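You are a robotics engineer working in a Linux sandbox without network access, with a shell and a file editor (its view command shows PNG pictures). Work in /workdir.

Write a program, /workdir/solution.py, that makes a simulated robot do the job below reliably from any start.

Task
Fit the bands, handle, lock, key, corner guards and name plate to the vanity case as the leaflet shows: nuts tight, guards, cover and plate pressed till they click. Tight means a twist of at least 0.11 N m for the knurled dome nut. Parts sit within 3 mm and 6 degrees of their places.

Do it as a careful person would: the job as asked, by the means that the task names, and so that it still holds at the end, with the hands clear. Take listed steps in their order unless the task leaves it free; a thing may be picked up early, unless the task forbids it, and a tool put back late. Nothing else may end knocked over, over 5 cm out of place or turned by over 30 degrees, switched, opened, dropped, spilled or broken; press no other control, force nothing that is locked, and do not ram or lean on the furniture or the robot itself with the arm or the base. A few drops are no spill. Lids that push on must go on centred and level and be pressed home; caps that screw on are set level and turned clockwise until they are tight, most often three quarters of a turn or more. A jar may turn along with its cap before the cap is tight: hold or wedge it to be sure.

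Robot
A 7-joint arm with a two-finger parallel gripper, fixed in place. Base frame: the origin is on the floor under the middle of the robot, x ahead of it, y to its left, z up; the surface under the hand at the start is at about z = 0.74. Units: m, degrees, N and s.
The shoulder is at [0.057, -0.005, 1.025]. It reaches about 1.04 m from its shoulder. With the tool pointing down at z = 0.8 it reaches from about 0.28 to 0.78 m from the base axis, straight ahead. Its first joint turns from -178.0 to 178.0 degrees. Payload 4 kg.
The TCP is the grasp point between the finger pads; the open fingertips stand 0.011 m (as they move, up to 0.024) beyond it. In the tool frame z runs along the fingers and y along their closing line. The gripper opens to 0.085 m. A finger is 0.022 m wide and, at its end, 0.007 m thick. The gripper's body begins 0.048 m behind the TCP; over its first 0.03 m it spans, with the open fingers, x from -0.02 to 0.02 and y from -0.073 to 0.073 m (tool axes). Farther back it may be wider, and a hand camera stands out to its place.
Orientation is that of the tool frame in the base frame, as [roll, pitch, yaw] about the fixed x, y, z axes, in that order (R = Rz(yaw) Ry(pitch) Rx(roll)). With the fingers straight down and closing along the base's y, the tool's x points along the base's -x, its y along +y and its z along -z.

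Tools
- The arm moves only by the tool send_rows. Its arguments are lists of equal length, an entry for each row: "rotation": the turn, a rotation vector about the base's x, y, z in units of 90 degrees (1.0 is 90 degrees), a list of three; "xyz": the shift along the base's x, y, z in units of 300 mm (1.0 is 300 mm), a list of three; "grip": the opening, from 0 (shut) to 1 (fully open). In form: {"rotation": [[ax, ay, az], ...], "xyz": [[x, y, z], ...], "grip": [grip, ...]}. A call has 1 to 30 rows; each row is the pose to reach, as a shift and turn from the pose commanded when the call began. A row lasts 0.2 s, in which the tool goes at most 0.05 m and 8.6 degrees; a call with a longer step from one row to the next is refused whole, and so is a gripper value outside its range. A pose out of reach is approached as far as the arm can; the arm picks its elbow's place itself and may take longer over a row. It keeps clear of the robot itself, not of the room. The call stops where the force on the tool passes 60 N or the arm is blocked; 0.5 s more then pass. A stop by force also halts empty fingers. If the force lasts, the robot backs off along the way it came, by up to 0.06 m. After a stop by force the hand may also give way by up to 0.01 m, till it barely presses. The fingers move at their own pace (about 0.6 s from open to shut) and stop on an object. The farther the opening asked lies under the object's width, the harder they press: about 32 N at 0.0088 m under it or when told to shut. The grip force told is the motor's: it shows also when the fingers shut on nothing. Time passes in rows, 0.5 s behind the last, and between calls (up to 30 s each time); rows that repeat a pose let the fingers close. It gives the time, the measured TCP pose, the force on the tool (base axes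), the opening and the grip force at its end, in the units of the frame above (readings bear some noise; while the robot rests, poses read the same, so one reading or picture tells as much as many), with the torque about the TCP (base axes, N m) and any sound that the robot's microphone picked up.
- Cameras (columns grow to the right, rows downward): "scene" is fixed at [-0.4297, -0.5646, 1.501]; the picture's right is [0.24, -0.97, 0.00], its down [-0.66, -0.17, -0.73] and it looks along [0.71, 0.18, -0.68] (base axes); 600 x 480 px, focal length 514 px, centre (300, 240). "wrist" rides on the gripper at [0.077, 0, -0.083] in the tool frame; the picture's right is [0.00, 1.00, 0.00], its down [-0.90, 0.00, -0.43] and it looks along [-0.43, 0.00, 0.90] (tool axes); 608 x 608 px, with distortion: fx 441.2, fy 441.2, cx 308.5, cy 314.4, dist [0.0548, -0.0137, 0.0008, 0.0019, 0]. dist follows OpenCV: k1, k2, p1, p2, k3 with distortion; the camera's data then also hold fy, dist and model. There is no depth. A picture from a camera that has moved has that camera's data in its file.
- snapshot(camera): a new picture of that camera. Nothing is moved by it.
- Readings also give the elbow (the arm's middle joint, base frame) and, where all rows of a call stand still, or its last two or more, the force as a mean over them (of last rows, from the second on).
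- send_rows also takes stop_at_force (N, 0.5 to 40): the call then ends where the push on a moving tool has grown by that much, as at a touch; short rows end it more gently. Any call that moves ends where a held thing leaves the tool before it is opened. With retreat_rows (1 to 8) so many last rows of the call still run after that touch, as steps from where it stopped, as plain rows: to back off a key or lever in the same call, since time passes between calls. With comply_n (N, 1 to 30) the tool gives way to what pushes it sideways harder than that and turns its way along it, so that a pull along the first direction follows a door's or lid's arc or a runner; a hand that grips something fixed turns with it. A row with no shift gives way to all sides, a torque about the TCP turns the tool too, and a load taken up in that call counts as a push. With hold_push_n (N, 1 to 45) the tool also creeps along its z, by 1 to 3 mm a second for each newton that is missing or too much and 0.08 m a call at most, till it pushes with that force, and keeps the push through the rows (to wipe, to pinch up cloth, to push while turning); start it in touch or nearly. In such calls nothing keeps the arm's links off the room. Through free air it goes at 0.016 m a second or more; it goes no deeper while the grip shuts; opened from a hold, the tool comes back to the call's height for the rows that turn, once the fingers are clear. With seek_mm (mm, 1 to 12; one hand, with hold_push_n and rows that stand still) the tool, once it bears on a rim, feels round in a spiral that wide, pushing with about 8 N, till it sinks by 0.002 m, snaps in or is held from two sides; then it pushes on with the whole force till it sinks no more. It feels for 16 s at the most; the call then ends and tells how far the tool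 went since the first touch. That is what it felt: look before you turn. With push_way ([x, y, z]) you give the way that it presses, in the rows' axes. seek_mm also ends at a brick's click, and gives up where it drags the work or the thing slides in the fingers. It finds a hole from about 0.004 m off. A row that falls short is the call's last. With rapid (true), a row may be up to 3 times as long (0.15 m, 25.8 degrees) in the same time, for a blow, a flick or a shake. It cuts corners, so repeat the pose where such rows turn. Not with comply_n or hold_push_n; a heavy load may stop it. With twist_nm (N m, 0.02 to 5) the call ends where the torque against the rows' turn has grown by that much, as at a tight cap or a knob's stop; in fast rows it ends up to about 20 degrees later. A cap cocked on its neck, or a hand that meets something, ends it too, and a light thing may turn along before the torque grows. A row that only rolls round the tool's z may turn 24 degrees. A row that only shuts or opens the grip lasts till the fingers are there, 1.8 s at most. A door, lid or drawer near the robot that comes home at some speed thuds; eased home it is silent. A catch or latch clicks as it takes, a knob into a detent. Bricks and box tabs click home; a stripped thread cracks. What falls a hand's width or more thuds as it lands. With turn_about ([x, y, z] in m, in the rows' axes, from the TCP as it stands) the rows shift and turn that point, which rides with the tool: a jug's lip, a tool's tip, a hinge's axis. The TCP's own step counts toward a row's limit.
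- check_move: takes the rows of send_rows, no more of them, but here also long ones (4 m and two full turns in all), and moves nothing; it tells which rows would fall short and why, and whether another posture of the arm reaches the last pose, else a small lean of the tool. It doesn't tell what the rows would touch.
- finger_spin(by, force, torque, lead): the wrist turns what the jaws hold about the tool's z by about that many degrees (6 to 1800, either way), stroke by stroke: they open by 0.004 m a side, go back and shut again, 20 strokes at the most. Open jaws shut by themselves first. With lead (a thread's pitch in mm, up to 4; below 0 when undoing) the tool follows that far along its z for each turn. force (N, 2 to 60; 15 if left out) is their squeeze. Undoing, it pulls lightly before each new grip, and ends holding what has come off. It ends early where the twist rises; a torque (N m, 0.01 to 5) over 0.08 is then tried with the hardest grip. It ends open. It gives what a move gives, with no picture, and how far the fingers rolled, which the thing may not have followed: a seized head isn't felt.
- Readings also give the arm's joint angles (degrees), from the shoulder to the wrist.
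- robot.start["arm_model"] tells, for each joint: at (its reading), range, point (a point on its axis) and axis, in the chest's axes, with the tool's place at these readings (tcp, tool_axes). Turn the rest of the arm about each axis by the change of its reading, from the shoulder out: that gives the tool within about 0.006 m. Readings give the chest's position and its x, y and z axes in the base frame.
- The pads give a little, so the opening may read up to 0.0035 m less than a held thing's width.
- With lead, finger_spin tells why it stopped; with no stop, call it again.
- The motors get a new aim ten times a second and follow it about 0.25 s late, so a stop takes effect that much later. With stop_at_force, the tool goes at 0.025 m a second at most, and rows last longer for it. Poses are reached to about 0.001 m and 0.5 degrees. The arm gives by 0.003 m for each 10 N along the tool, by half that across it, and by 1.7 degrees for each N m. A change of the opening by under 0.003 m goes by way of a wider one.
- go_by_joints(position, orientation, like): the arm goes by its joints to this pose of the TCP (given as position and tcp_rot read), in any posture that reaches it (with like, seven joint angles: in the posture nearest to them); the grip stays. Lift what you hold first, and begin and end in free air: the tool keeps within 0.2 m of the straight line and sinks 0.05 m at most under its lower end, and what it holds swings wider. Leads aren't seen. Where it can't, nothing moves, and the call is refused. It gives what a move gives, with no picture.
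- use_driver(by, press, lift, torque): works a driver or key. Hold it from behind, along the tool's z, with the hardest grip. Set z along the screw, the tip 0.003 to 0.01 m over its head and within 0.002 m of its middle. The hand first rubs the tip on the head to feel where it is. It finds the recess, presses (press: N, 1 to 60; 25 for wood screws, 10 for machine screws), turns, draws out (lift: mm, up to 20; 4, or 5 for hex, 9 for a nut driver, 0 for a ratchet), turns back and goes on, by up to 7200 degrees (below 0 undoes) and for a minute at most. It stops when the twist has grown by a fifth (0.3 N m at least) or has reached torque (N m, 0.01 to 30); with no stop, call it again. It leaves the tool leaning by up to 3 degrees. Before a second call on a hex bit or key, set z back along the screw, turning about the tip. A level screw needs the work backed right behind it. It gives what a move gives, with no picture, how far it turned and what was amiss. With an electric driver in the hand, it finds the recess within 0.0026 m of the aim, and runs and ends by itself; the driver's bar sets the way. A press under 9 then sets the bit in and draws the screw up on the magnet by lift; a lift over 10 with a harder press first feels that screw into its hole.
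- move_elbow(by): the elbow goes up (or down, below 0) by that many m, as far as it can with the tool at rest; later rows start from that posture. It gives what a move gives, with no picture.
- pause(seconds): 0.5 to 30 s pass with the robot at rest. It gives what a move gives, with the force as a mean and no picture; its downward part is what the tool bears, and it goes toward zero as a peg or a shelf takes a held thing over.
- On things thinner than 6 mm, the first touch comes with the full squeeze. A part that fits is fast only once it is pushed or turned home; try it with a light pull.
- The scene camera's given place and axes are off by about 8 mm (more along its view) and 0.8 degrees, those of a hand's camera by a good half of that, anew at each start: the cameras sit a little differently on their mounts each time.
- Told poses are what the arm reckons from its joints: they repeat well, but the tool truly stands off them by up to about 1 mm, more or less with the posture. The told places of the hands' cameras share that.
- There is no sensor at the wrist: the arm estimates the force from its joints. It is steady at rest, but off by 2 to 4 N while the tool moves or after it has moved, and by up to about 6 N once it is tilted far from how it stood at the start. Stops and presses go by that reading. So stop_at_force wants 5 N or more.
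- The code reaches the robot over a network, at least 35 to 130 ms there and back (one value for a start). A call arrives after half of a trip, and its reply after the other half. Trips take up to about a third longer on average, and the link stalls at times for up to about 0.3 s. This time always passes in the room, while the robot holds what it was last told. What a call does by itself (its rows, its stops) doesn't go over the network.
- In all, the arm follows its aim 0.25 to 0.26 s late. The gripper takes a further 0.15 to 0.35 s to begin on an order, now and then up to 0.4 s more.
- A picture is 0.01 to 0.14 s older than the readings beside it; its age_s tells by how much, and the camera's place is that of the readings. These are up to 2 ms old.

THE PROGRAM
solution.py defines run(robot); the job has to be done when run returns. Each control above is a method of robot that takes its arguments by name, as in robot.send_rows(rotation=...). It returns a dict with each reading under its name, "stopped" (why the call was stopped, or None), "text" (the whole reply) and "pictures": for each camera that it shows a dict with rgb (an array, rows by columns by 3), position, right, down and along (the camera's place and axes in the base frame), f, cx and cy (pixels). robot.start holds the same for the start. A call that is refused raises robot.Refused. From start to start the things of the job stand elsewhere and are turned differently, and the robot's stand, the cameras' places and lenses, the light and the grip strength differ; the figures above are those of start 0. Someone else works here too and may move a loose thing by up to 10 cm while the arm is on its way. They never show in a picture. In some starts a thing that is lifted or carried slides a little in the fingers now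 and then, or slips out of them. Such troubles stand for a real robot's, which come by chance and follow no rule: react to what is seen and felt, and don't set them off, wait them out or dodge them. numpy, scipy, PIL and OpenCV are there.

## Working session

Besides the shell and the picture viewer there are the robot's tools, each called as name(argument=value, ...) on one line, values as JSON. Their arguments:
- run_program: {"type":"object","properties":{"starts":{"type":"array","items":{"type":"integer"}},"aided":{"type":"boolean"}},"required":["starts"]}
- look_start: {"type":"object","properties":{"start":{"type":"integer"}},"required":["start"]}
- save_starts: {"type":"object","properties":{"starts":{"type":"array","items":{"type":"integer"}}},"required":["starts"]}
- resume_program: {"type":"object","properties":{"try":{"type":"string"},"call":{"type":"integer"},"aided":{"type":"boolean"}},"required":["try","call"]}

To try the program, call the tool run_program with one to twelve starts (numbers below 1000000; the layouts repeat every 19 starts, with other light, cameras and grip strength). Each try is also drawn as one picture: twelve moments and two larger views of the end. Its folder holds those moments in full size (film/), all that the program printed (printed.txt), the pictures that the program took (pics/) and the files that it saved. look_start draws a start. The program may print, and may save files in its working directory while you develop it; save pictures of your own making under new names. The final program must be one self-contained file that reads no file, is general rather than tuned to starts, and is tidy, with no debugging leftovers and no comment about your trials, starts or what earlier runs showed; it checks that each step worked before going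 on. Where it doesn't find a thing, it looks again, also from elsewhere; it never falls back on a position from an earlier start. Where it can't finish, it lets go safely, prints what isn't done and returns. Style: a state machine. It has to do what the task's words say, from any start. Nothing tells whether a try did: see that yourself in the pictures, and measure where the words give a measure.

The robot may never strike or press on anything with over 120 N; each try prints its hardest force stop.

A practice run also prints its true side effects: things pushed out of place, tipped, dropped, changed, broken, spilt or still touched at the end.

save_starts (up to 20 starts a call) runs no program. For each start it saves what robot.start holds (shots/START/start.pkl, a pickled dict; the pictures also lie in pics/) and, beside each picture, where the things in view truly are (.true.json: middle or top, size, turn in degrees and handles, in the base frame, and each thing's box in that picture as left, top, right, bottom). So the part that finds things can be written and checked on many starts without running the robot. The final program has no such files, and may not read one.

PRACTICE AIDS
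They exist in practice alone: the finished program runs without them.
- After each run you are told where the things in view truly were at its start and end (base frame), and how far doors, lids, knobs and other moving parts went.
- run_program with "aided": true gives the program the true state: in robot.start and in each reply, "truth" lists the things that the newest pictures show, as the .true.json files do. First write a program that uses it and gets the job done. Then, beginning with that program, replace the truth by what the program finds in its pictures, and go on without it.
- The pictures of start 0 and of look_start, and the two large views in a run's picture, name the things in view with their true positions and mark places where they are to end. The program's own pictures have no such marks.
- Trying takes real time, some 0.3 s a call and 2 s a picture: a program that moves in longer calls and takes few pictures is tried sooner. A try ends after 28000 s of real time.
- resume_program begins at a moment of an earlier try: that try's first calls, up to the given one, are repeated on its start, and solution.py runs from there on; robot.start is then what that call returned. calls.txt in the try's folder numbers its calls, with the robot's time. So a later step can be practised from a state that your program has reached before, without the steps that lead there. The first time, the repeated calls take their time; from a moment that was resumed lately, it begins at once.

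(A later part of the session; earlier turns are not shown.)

View /workdir/pics/a.png

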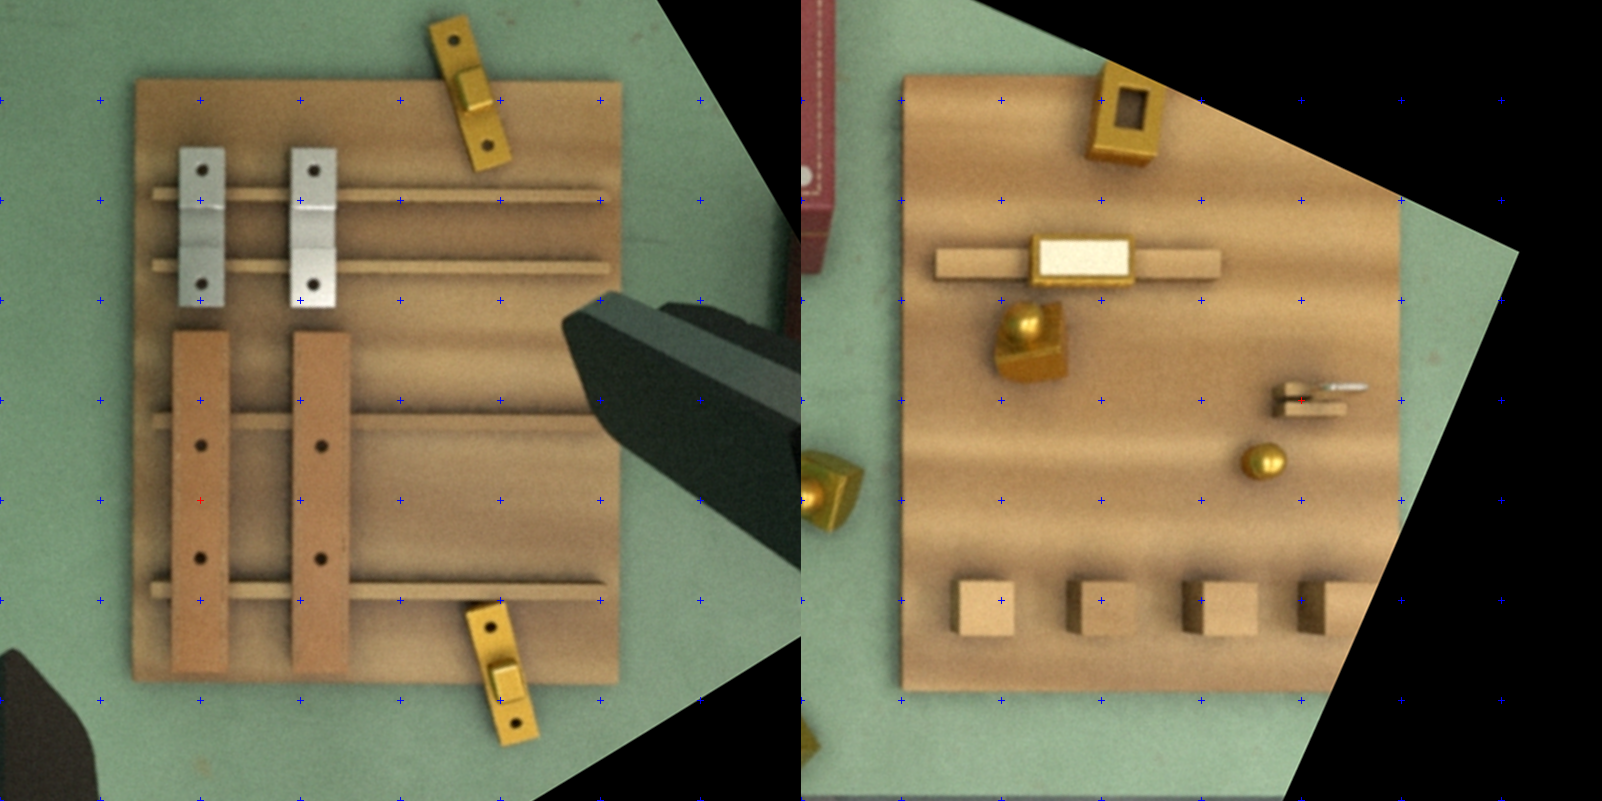

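```bash
cd /workdir && ls && wc -l src/*.py dev/*.py && cat src/a_geom.py src/b_shape.py
```

```text
dev
pics
py
runs
shots
solution.py
src
start0
   84 src/a_geom.py
  103 src/b_shape.py
  210 src/d_view.py
   55 dev/arm0.py
   50 dev/base0.py
    7 dev/crops.py
   58 dev/lib.py
   15 dev/mont.py
   13 dev/t1.py
   25 dev/t2.py
   18 dev/t3.py
   18 dev/t4.py
   22 dev/t5.py
   49 dev/t6.py
   21 dev/t7.py
   11 dev/util.py
  759 total
import itertools
from dataclasses import dataclass, field

import cv2
import numpy as np
from scipy.spatial import ConvexHull
from scipy.spatial.transform import Rotation

MM = 1e-3
UP = np.array([0.0, 0.0, 1.0])


# ---------------------------------------------------------------- poses (4 x 4 matrices)

def unit(v):
    v = np.asarray(v, float)
    return v / np.maximum(np.linalg.norm(v, axis=-1, keepdims=True), 1e-12)


def pose(rotation=None, position=(0, 0, 0)):
    T = np.eye(4)
    if rotation is not None:
        T[:3, :3] = rotation
    T[:3, 3] = position
    return T


def shift(x=0.0, y=0.0, z=0.0):
    return pose(None, (x, y, z))


def turn(axis, degrees):
    i, j = {"x": (1, 2), "y": (2, 0), "z": (0, 1)}[axis]
    c, s = np.cos(np.radians(degrees)), np.sin(np.radians(degrees))
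    T = np.eye(4)
    T[i, i], T[i, j], T[j, i], T[j, j] = c, -s, s, c
    return T


def inv(T):
    return pose(T[:3, :3].T, -T[:3, :3].T @ T[:3, 3])


def apply(T, points):
    return np.asarray(points, float) @ T[:3, :3].T + T[:3, 3]


def moved(T, by):
    return pose(T[:3, :3], T[:3, 3] + by)


def nudge(step):
    """The pose of a small step: three shifts (m) and a rotation vector (rad)."""
    return pose(Rotation.from_rotvec(step[3:]).as_matrix(), step[:3])


def rotvec(T):
    return Rotation.from_matrix(T[:3, :3]).as_rotvec()


def gap(A, B):
    """Distance (m) and angle (degrees) between two poses."""
    cos = (np.sum(A[:3, :3] * B[:3, :3]) - 1) / 2
    return np.linalg.norm(A[:3, 3] - B[:3, 3]), np.degrees(np.arccos(np.clip(cos, -1, 1)))


def between(A, B, share):
    partial = Rotation.from_rotvec(share * rotvec(B @ inv(A))).as_matrix()
    return pose(partial @ A[:3, :3], A[:3, 3] + share * (B[:3, 3] - A[:3, 3]))


def heading(v):
    return np.degrees(np.arctan2(v[1], v[0]))


def lean(v):
    """Angle of a unit vector from the vertical."""
    return np.degrees(np.arccos(np.clip(v[2], -1, 1)))


def wrap(degrees, period=360.0):
    return (degrees + period / 2) % period - period / 2


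# ---------------------------------------------------------------- shapes (given in mm)

def box(x0, x1, y0, y1, z0, z1):
    return np.array(list(itertools.product((x0, x1), (y0, y1), (z0, z1))), float)


def slab(length, width, z0, z1, x=0.0, y=0.0):
    return box(x - length / 2, x + length / 2, y - width / 2, y + width / 2, z0, z1)


def ring(radius, z, x=0.0, y=0.0, sides=24):
    a = np.arange(sides) * 2 * np.pi / sides
    return np.c_[x + radius * np.cos(a), y + radius * np.sin(a), np.full(sides, z)]


def frame(length, width, z, x=0.0, y=0.0):
    return np.array([[x + a * length / 2, y + b * width / 2, z]
                     for a, b in ((1, 1), (-1, 1), (-1, -1), (1, -1))])


def lathe(profile, x=0.0, y=0.0, sides=24):
    return np.vstack([ring(radius, z, x, y, sides) for radius, z in profile])


def planes_of(corners):
    """The faces of a convex solid as rows (normal, offset); inside is below zero."""
    planes = ConvexHull(corners).equations
    return planes[np.unique(planes.round(6) + 0.0, axis=0, return_index=True)[1]]


def depth_outside(planes, points):
    return (points @ planes[:, :3].T + planes[:, 3]).max(axis=-1)


def shadowed(planes, points, eye, slack=0.15 * MM):
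    """Which of the points a convex solid hides from the eye."""
    start = points @ planes[:, :3].T + planes[:, 3] + slack
    rate = (eye - points) @ planes[:, :3].T
    rate = np.where(np.abs(rate) < 1e-12, 1e-12, rate)
    cross = -start / rate
    enter = np.where(rate < 0, cross, 0).max(axis=1)
    leave = np.where(rate > 0, cross, 1).min(axis=1)
    return np.maximum(enter, 0) < np.minimum(leave, 1)


class Shape:
    """A thing as convex solids, with outlines drawn on its upward faces, sampled along its edges.

    marks are outlines at which the colour changes, seams are bright lines; both are closed loops.
    Solids in mute hide what is behind them but show no edges of their own.
    """

    def __init__(self, solids, marks=(), seams=(), mute=(), spacing=1.5, creases=0.5):
        self.solids = [np.asarray(s, float) * MM for s in (*solids, *mute)]
        self.planes = [planes_of(s) for s in self.solids]
        self.corners = np.vstack(self.solids)
        self.middle = (self.corners.min(axis=0) + self.corners.max(axis=0)) / 2
        self.radius = np.linalg.norm(self.corners - self.middle, axis=1).max()
        self.spacing = spacing * MM
        rows = [self._solid_edges(i, creases) for i in range(len(solids))]
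        for loops, bright in ((marks, 0), (seams, 1)):
            for loop in loops:
                for a, b in zip(loop * MM, np.roll(loop, -1, axis=0) * MM):
                    rows.append(self._sample(a, b, UP, UP, 1.0, bright))
        table = np.vstack(rows)
        self.point, self.along, self.left, self.right = (table[:, i:i + 3] for i in (0, 3, 6, 9))
        self.crease, self.bright = table[:, 12], table[:, 13] > 0

    def _sample(self, a, b, left, right, crease, bright):
        n = max(1, round(np.linalg.norm(b - a) / self.spacing))
        points = a + np.outer((np.arange(n) + 0.5) / n, b - a)
        return np.c_[points, np.tile([*(b - a) / n, *left, *right, crease, bright], (n, 1))]

    def _solid_edges(self, index, creases):
        corners = self.solids[index]
        hull = ConvexHull(corners)
        rows = []
        for face, neighbours in enumerate(hull.neighbors):
            for k, other in enumerate(neighbours):
                left, right = hull.equations[face, :3], hull.equations[other, :3]
                if other > face and left @ right < 0.9999:
                    a, b = corners[np.delete(hull.simplices[face], k)]
                    rows.append(self._sample(a, b, left, right, creases * (left @ right < 0.5), 0))
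        table = np.vstack(rows)
        free = np.ones(len(table), bool)
        points, left, right = table[:, :3], table[:, 6:9], table[:, 9:12]
        for planes in self.planes[:index] + self.planes[index + 1:]:
            for way in (left, right):
                free &= depth_outside(planes, points + 0.1 * MM * way) > 0.01 * MM
        return table[free]

    def edges_from(self, eye):
        """The samples seen from the eye (in the shape's frame), and how sharp each should be."""
        sight = eye - self.point
        a = np.einsum("ij,ij->i", sight, self.left) > 0
        b = np.einsum("ij,ij->i", sight, self.right) > 0
        weight = np.where(a != b, 1.0, (a & b) * self.crease)
        seen = np.flatnonzero(weight)
        for planes in self.planes:
            seen = seen[~shadowed(planes, self.point[seen], eye)]
        return seen, weight[seen]
```

```bash
cd /workdir && cat src/d_view.py dev/lib.py dev/util.py
```

```text
# ---------------------------------------------------------------- pictures

class View:
    """One picture with the pose of its camera."""

    def __init__(self, picture, correction=None):
        axes = np.c_[picture["right"], picture["down"], picture["along"]]
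        self.told = pose(Rotation.from_matrix(axes).as_matrix(), picture["position"])
        self.camera = self.told if correction is None else self.told @ correction
        self.focal = np.array([picture["f"], picture.get("fy", picture["f"])])
        self.centre = np.array([picture["cx"], picture["cy"]]) - 0.5
        self.lens = np.array(picture.get("dist", np.zeros(5)), float)
        self.rgb = np.ascontiguousarray(picture["rgb"], np.uint8)
        self.open = np.zeros(self.rgb.shape[:2], np.uint8)
        self.open[5:-3, 3:-3] = 1
        self.screens = []
        lab = cv2.cvtColor(self.rgb.astype(np.float32) / 255, cv2.COLOR_RGB2Lab)
        self.colour = np.dstack([cv2.GaussianBlur(lab[..., 0], (0, 0), 0.7),
                                 cv2.GaussianBlur(lab[..., 1:], (0, 0), 0.9)])
        self._edge_maps = {}

    @property
    def eye(self):
        return self.camera[:3, 3]

    def pixels(self, points):
        """Where points given in the camera's frame show."""
        xy = np.clip(points[..., :2] / np.maximum(points[..., 2:], 1e-3), -1.5, 1.5)
        x, y = xy[..., 0], xy[..., 1]
        k1, k2, p1, p2, k3 = self.lens
        r = x * x + y * y
        scale = 1 + r * (k1 + r * (k2 + r * k3))
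        return np.stack([x * scale + 2 * p1 * x * y + p2 * (r + 2 * x * x),
                         y * scale + p1 * (r + 2 * y * y) + 2 * p2 * x * y], -1) * self.focal + self.centre

    def project(self, points):
        return self.pixels(apply(inv(self.camera), points))

    def rays(self, pixels):
        flat = (np.asarray(pixels, float).reshape(-1, 1, 2) - self.centre) / self.focal
        xy = cv2.undistortPoints(flat, np.eye(3), self.lens).reshape(-1, 2)
        rays = unit(np.c_[xy, np.ones(len(xy))]) @ self.camera[:3, :3].T
        return rays.reshape(*np.shape(pixels)[:-1], 3)

    def on_level(self, pixels, z):
        rays = self.rays(pixels)
        return self.eye + rays * (z - self.eye[2]) / np.minimum(rays[..., 2:], -1e-3)

    def shows(self, pixels):
        rows, columns = self.open.shape
        u = np.clip(np.round(pixels[..., 0]).astype(int), 0, columns - 1)
        v = np.clip(np.round(pixels[..., 1]).astype(int), 0, rows - 1)
        return self.open[v, u] > 0

    def outline(self, shape, T):
        """The edge samples of a thing at T that show: indices, pixels, normals, weights (px)."""
        seen, weight = shape.edges_from(apply(inv(T), self.eye))
        points = apply(T, shape.point[seen])
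        pixels = self.project(points)
        along = self.project(points + shape.along[seen] @ T[:3, :3].T) - pixels
        keep = self.shows(pixels)
        for planes in self.screens:
            keep &= ~shadowed(planes, points, self.eye, 0.0)
        weight = weight * np.linalg.norm(along, axis=1)
        return seen[keep], pixels[keep], unit(along[keep, ::-1] * (1, -1)), weight[keep]

    def edges_near(self, pixels, normals, bright, reach):
        """For each sample the likeliest edge across it: its offset (px) and how clear it is (0 to 1)."""
        step = 0.5 if reach < 6 else 1.0
        lag = round(1 / step)
        offsets = np.arange(-reach - 3, reach + 3.01, step)
        grid = pixels[:, None] + offsets[:, None] * normals[:, None]
        sideways = (normals[:, ::-1] * (1, -1))[:, None]
        profile = sum(cv2.remap(self.colour, (grid + k * sideways).astype(np.float32), None, cv2.INTER_CUBIC,
                                borderMode=cv2.BORDER_REPLICATE) for k in (-1.5, 0, 1.5)) / 3
        strength = np.linalg.norm(np.roll(profile, -lag, 1) - np.roll(profile, lag, 1), axis=2)
        pale = profile[..., 0] - 0.5 * profile[..., 1]
        flanks = np.roll(pale, 3 * lag, 1), np.roll(pale, -3 * lag, 1)
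        ridge = (pale - sum(flanks) / 2) * (pale > np.maximum(*flanks) + 0.5)
        strength = np.where(bright[:, None], np.maximum(2 * ridge, 0), strength)
        before, after = np.roll(strength, 1, 1), np.roll(strength, -1, 1)
        clear = strength ** 2 / (strength ** 2 + FAINT_EDGE ** 2)
        peak = (strength >= before) & (strength > after) & (np.abs(offsets) <= reach)
        liking = peak * clear * strength ** 0.25 * np.exp(-(offsets / reach) ** 2)
        pick = np.arange(len(pixels)), liking.argmax(axis=1)
        bend = np.minimum(before[pick] + after[pick] - 2 * strength[pick], -1e-6)
        between_steps = np.clip((before[pick] - after[pick]) / (2 * bend), -0.5, 0.5)
        return offsets[pick[1]] + step * between_steps, clear[pick] * peak[pick]

    def edge_maps(self, slack):
        """For each of several directions, how near every pixel is to an edge facing that way."""
        if slack not in self._edge_maps:
            gx = cv2.Sobel(self.colour, cv2.CV_32F, 1, 0, scale=0.25)
            gy = cv2.Sobel(self.colour, cv2.CV_32F, 0, 1, scale=0.25)
            xx, yy, xy = (cv2.GaussianBlur(g.sum(axis=2), (0, 0), 0.8) for g in (gx * gx, gy * gy, gx * gy))
            power = np.hypot(xx - yy, 2 * xy)
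            clear = self.open * power / (power + FAINT_EDGE ** 2)
            facing = np.arctan2(2 * xy, xx - yy)
            disc = cv2.getStructuringElement(cv2.MORPH_ELLIPSE, (2 * (slack // 2) + 1,) * 2)
            maps = []
            for k in range(DIRECTIONS):
                agree = np.maximum(np.cos(facing - 2 * np.pi * k / DIRECTIONS), 0) ** 3
                spread = cv2.dilate((clear * agree).astype(np.float32), disc)
                maps.append(cv2.GaussianBlur(spread, (0, 0), slack / 2))
            self._edge_maps[slack] = np.array(maps)
        return self._edge_maps[slack]


FAINT_EDGE = 4.0
DIRECTIONS = 12


# ---------------------------------------------------------------- fitting shapes to pictures

@dataclass
class Fit:
    pose: np.ndarray
    score: float = 0.0      # the share of the outline that lies on edges
    length: float = 0.0     # the length of outline that shows (px)
    doubt: np.ndarray = None    # the covariance of the step that led to the pose


def leeway(across, up, tilt, spin):
    """How far a pose may be off: mm across and up, degrees of tilt and of spin."""
    return np.r_[across * MM, across * MM, up * MM, np.radians([tilt, tilt, spin])]


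def agreement(shape, views, T, within=1.2):
    """The share of the outline of a thing at T that lies on edges, and that outline's length."""
    on_edge = length = 0.0
    for view in views:
        seen, pixels, normals, weight = view.outline(shape, T)
        if len(seen):
            offset, clear = view.edges_near(pixels, normals, shape.bright[seen], 3)
            on_edge += np.sum(weight * clear * np.exp(-0.5 * (offset / within) ** 2))
            length += weight.sum()
    return on_edge / max(length, 1.0), length


def fit(shape, views, guess, sigma, reaches=(8, 5, 3, 2), axes=None, start=None):
    """Slide a thing from a guessed pose until its outline lies on the edges in the pictures.

    sigma is the leeway of the guess, taken in the frame axes (at first the base's, through the thing).
    """
    axes = shift(*apply(guess, shape.middle)) if axes is None else axes
    local = inv(axes) @ guess
    step = np.zeros(6)
    if start is not None:
        away = inv(axes) @ start @ inv(local)
        step = np.r_[away[:3, 3], rotvec(away)]
    prior = np.diag(1 / np.square(sigma))
    normal_matrix = prior
    for reach in reaches:
        here = axes @ nudge(step)
        rows = []
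        for view in views:
            seen, pixels, normals, weight = view.outline(shape, here @ local)
            if len(seen) < 4:
                continue
            offset, clear = view.edges_near(pixels, normals, shape.bright[seen], reach)
            points = apply(local, shape.point[seen])
            slopes = [np.sum((view.project(apply(axes @ nudge(step + d), points)) - pixels) * normals, 1) / 1e-5
                      for d in np.eye(6) * 1e-5]
            rows.append(np.c_[np.transpose(slopes), offset, weight * clear])
        if not rows:
            break
        table = np.vstack(rows)
        slopes, offset, weight = table[:, :6], table[:, 6], table[:, 7] * EDGE_WORTH
        change = np.zeros(6)
        for scale in (1.0, 0.6, 0.4, 0.3, 0.3):
            trust = weight / (1 + ((offset - slopes @ change) / (scale * reach)) ** 2) ** 1.5
            normal_matrix = slopes.T @ (slopes * trust[:, None]) + prior
            change = np.linalg.solve(normal_matrix, slopes.T @ (trust * offset) - prior @ step)
        step = step + change
    T = axes @ nudge(step) @ local
    return Fit(T, *agreement(shape, views, T), np.linalg.inv(normal_matrix))


EDGE_WORTH = 0.5


def search(shape, view, guesses, radius, slack=3, count=3):
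    """Shift each guessed pose sideways by up to radius (m); give the few that lie best on edges."""
    maps = view.edge_maps(slack)
    found = []
    for T in guesses:
        seen, pixels, normals, weight = view.outline(shape, T)
        if len(seen) < 8:
            continue
        middle = apply(T, shape.middle)
        span = int(radius * view.focal[0] / np.linalg.norm(middle - view.eye)) + 1
        even = np.searchsorted(np.cumsum(weight), (np.arange(90) + 0.5) / 90 * weight.sum())
        ways = np.round(np.arctan2(normals[even, 1], normals[even, 0]) / np.pi * DIRECTIONS).astype(int)
        total = np.zeros((2 * span + 1, 2 * span + 1), np.float32)
        for (u, v), way in zip(np.round(pixels[even]).astype(int) - span, ways % DIRECTIONS):
            patch = maps[way, max(v, 0):v + 2 * span + 1, max(u, 0):u + 2 * span + 1]
            top, left = max(-v, 0), max(-u, 0)
            total[top:top + patch.shape[0], left:left + patch.shape[1]] += patch
        _, best, _, place = cv2.minMaxLoc(total)
        there = view.on_level(view.project(middle) + place - span, middle[2])
        found.append((best / 90, moved(T, there - middle)))
    chosen = []
    for score, T in sorted(found, key=lambda item: -item[0]):
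        if all(d > 0.3 * shape.radius or a > 20 for d, a in (gap(T, other.pose) for other in chosen)):
            chosen.append(Fit(T, score))
        if len(chosen) == count:
            break
    return chosen


import glob,os
from util import *
for f in sorted(glob.glob('/workdir/src/*.py')): exec(compile(open(f).read(),f,'exec'))
def draw(view,items,scale=4,pad=12,size=None,match=False,box_=None):
    "items: list of (shape,T)"
    outs=[view.outline(s,T) for s,T in items]
    px=np.vstack([o[1] for o in outs]+[view.project(apply(items[0][1],items[0][0].middle))[None]])
    lo=px.min(0)-pad; hi=px.max(0)+pad; c=(lo+hi)/2; r=(hi-lo).max()/2
    if box_: c=np.array(box_[:2],float); r=box_[2]
    if size: scale=size/(2*r)
    n=int(round(2*r*scale)); M=np.array([[scale,0,n/2-c[0]*scale],[0,scale,n/2-c[1]*scale]])
    im=cv2.warpAffine(view.rgb,M,(n,n),flags=cv2.INTER_CUBIC)
    cols=[(0,255,255),(255,0,255),(0,0,255),(255,255,255)]
    for k,((s,T),(seen,p,nr,w)) in enumerate(zip(items,outs)):
        for q in p@M[:,:2].T+M[:,2]: cv2.circle(im,(int(q[0]*16),int(q[1]*16)),14,cols[k%4],-1,cv2.LINE_AA,4)
    return im
def ps(T):
    return '[%.1f %.1f %.1f] yaw %.1f tilt %.1f'%(*(T[:3,3]*1000),heading(T[:3,0]),lean(T[:3,2]))
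def label(im,t):
    im=im.copy(); cv2.putText(im,t,(3,14),cv2.FONT_HERSHEY_SIMPLEX,0.45,(0,0,0),3,cv2.LINE_AA); cv2.putText(im,t,(3,14),cv2.FONT_HERSHEY_SIMPLEX,0.45,(255,255,255),1,cv2.LINE_AA); return im
def tune(make,par,obs,free=None,rounds=4,sig=leeway(.5,.5,.1,.1),reach=3,psig=leeway(5,5,10,10)):
    "obs: list of [views,T]; joint fit of shape parameters, poses and small per-view offsets"
    from scipy.spatial import cKDTree
    par=dict(par); free=list(free or par); nv=sum(len(o[0]) for o in obs); n=len(free)+6*len(obs)+6*nv
    dv=np.zeros((nv,6)); dp=np.zeros((len(obs),6))
    for it in range(rounds):
        sh=make(**par); alts=[make(**{**par,k:par[k]+0.2}) for k in free]; J=[];r=[];W=[]; iv=0
        for io,(views,T0) in enumerate(obs):
            A=shift(*T0[:3,3])
            for v in views:
                f=lambda d: A@nudge(dv[iv]+dp[io]+d)@inv(A)@T0
                T=f(np.zeros(6)); seen,p,nr,w=v.outline(sh,T)
                if len(seen)>3:
                    off,cl=v.edges_near(p,nr,sh.bright[seen],reach if it<rounds-2 else 2); Jv=np.zeros((len(p),n))
                    for k,a in enumerate(alts):
                        s2,p2,n2,_=v.outline(a,T); dd,j=cKDTree(np.c_[a.point[s2],np.abs(unit(a.along[s2]))*0.003]).query(np.c_[sh.point[seen],np.abs(unit(sh.along[seen]))*0.003])
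                        dot=np.sum(n2[j]*nr,1); Jv[:,k]=np.where((abs(dot)>0.95)&(dd<sh.spacing*.8),np.sum((p2[j]-p)*n2[j],1)*np.sign(dot)/0.2,0)
                    Jp=np.transpose([np.sum((v.project(apply(f(d),sh.point[seen]))-p)*nr,1)/1e-5 for d in np.eye(6)*1e-5])
                    o=len(free)+6*io; Jv[:,o:o+6]=Jp; o=len(free)+6*len(obs)+6*iv; Jv[:,o:o+6]=Jp
                    J.append(Jv); r.append(off); W.append(w*cl*.5)
                iv+=1
        J=np.vstack(J); r=np.concatenate(r); W=np.concatenate(W)
        P=1/np.r_[np.ones(len(free))*1.0,np.tile(psig,len(obs)),np.tile(sig,nv)]**2; cur=np.r_[np.zeros(len(free)),dp.ravel(),dv.ravel()]; x=np.zeros(n)
        for sc in (2,1.2,.8,.7):
            w=W/(1+((r-J@x)/sc)**2)**1.5; H=J.T@(J*w[:,None])+np.diag(P); x=np.linalg.solve(H,J.T@(w*r)-P*cur)
        for k,f_ in enumerate(free): par[f_]+=x[k]
        dp+=x[len(free):len(free)+6*len(obs)].reshape(-1,6); dv+=x[len(free)+6*len(obs):].reshape(-1,6)
    sd=np.sqrt(np.diag(np.linalg.inv(H)))
    print(', '.join('%s=%.2f(%.2f)'%(k,par[k],sd[i]) for i,k in enumerate(free)),'| med res %.2f'%np.median(abs(r-J@x)))
    out=[];iv=0
    for io,(views,T0) in enumerate(obs):
        A=shift(*T0[:3,3])
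        for v in views: out.append((v,A@nudge(dv[iv]+dp[io])@inv(A)@T0)); iv+=1
    return par,out
def reading_pose(r): return pose(Rotation.from_euler('xyz',r['tcp_rot'],degrees=True).as_matrix(),r['position'])
def cam_pose(p): return pose(Rotation.from_matrix(np.c_[p['right'],p['down'],p['along']]).as_matrix(),p['position'])
import inspect
def defaults(f): return {k:v.default for k,v in inspect.signature(f).parameters.items()}
import pickle, numpy as np, cv2
from PIL import Image
np.set_printoptions(precision=4,suppress=True,linewidth=200)
def load(run): return pickle.load(open(f'/workdir/runs/{run}/log.pkl','rb'))
def grid(ims,out='/workdir/pics/a.png',cols=4,scale=1.0):
    ims=[cv2.resize(i,None,fx=scale,fy=scale,interpolation=cv2.INTER_AREA if scale<1 else cv2.INTER_CUBIC) for i in ims]
    ims=[i if i.ndim==3 else np.dstack([i]*3) for i in ims]
    h=max(i.shape[0] for i in ims); w=max(i.shape[1] for i in ims); cols=min(cols,len(ims))
    W=np.zeros((h*((len(ims)+cols-1)//cols),w*cols,3),np.uint8)
    for k,i in enumerate(ims): W[(k//cols)*h:(k//cols)*h+i.shape[0],(k%cols)*w:(k%cols)*w+i.shape[1]]=i
    Image.fromarray(W).save(out)
```

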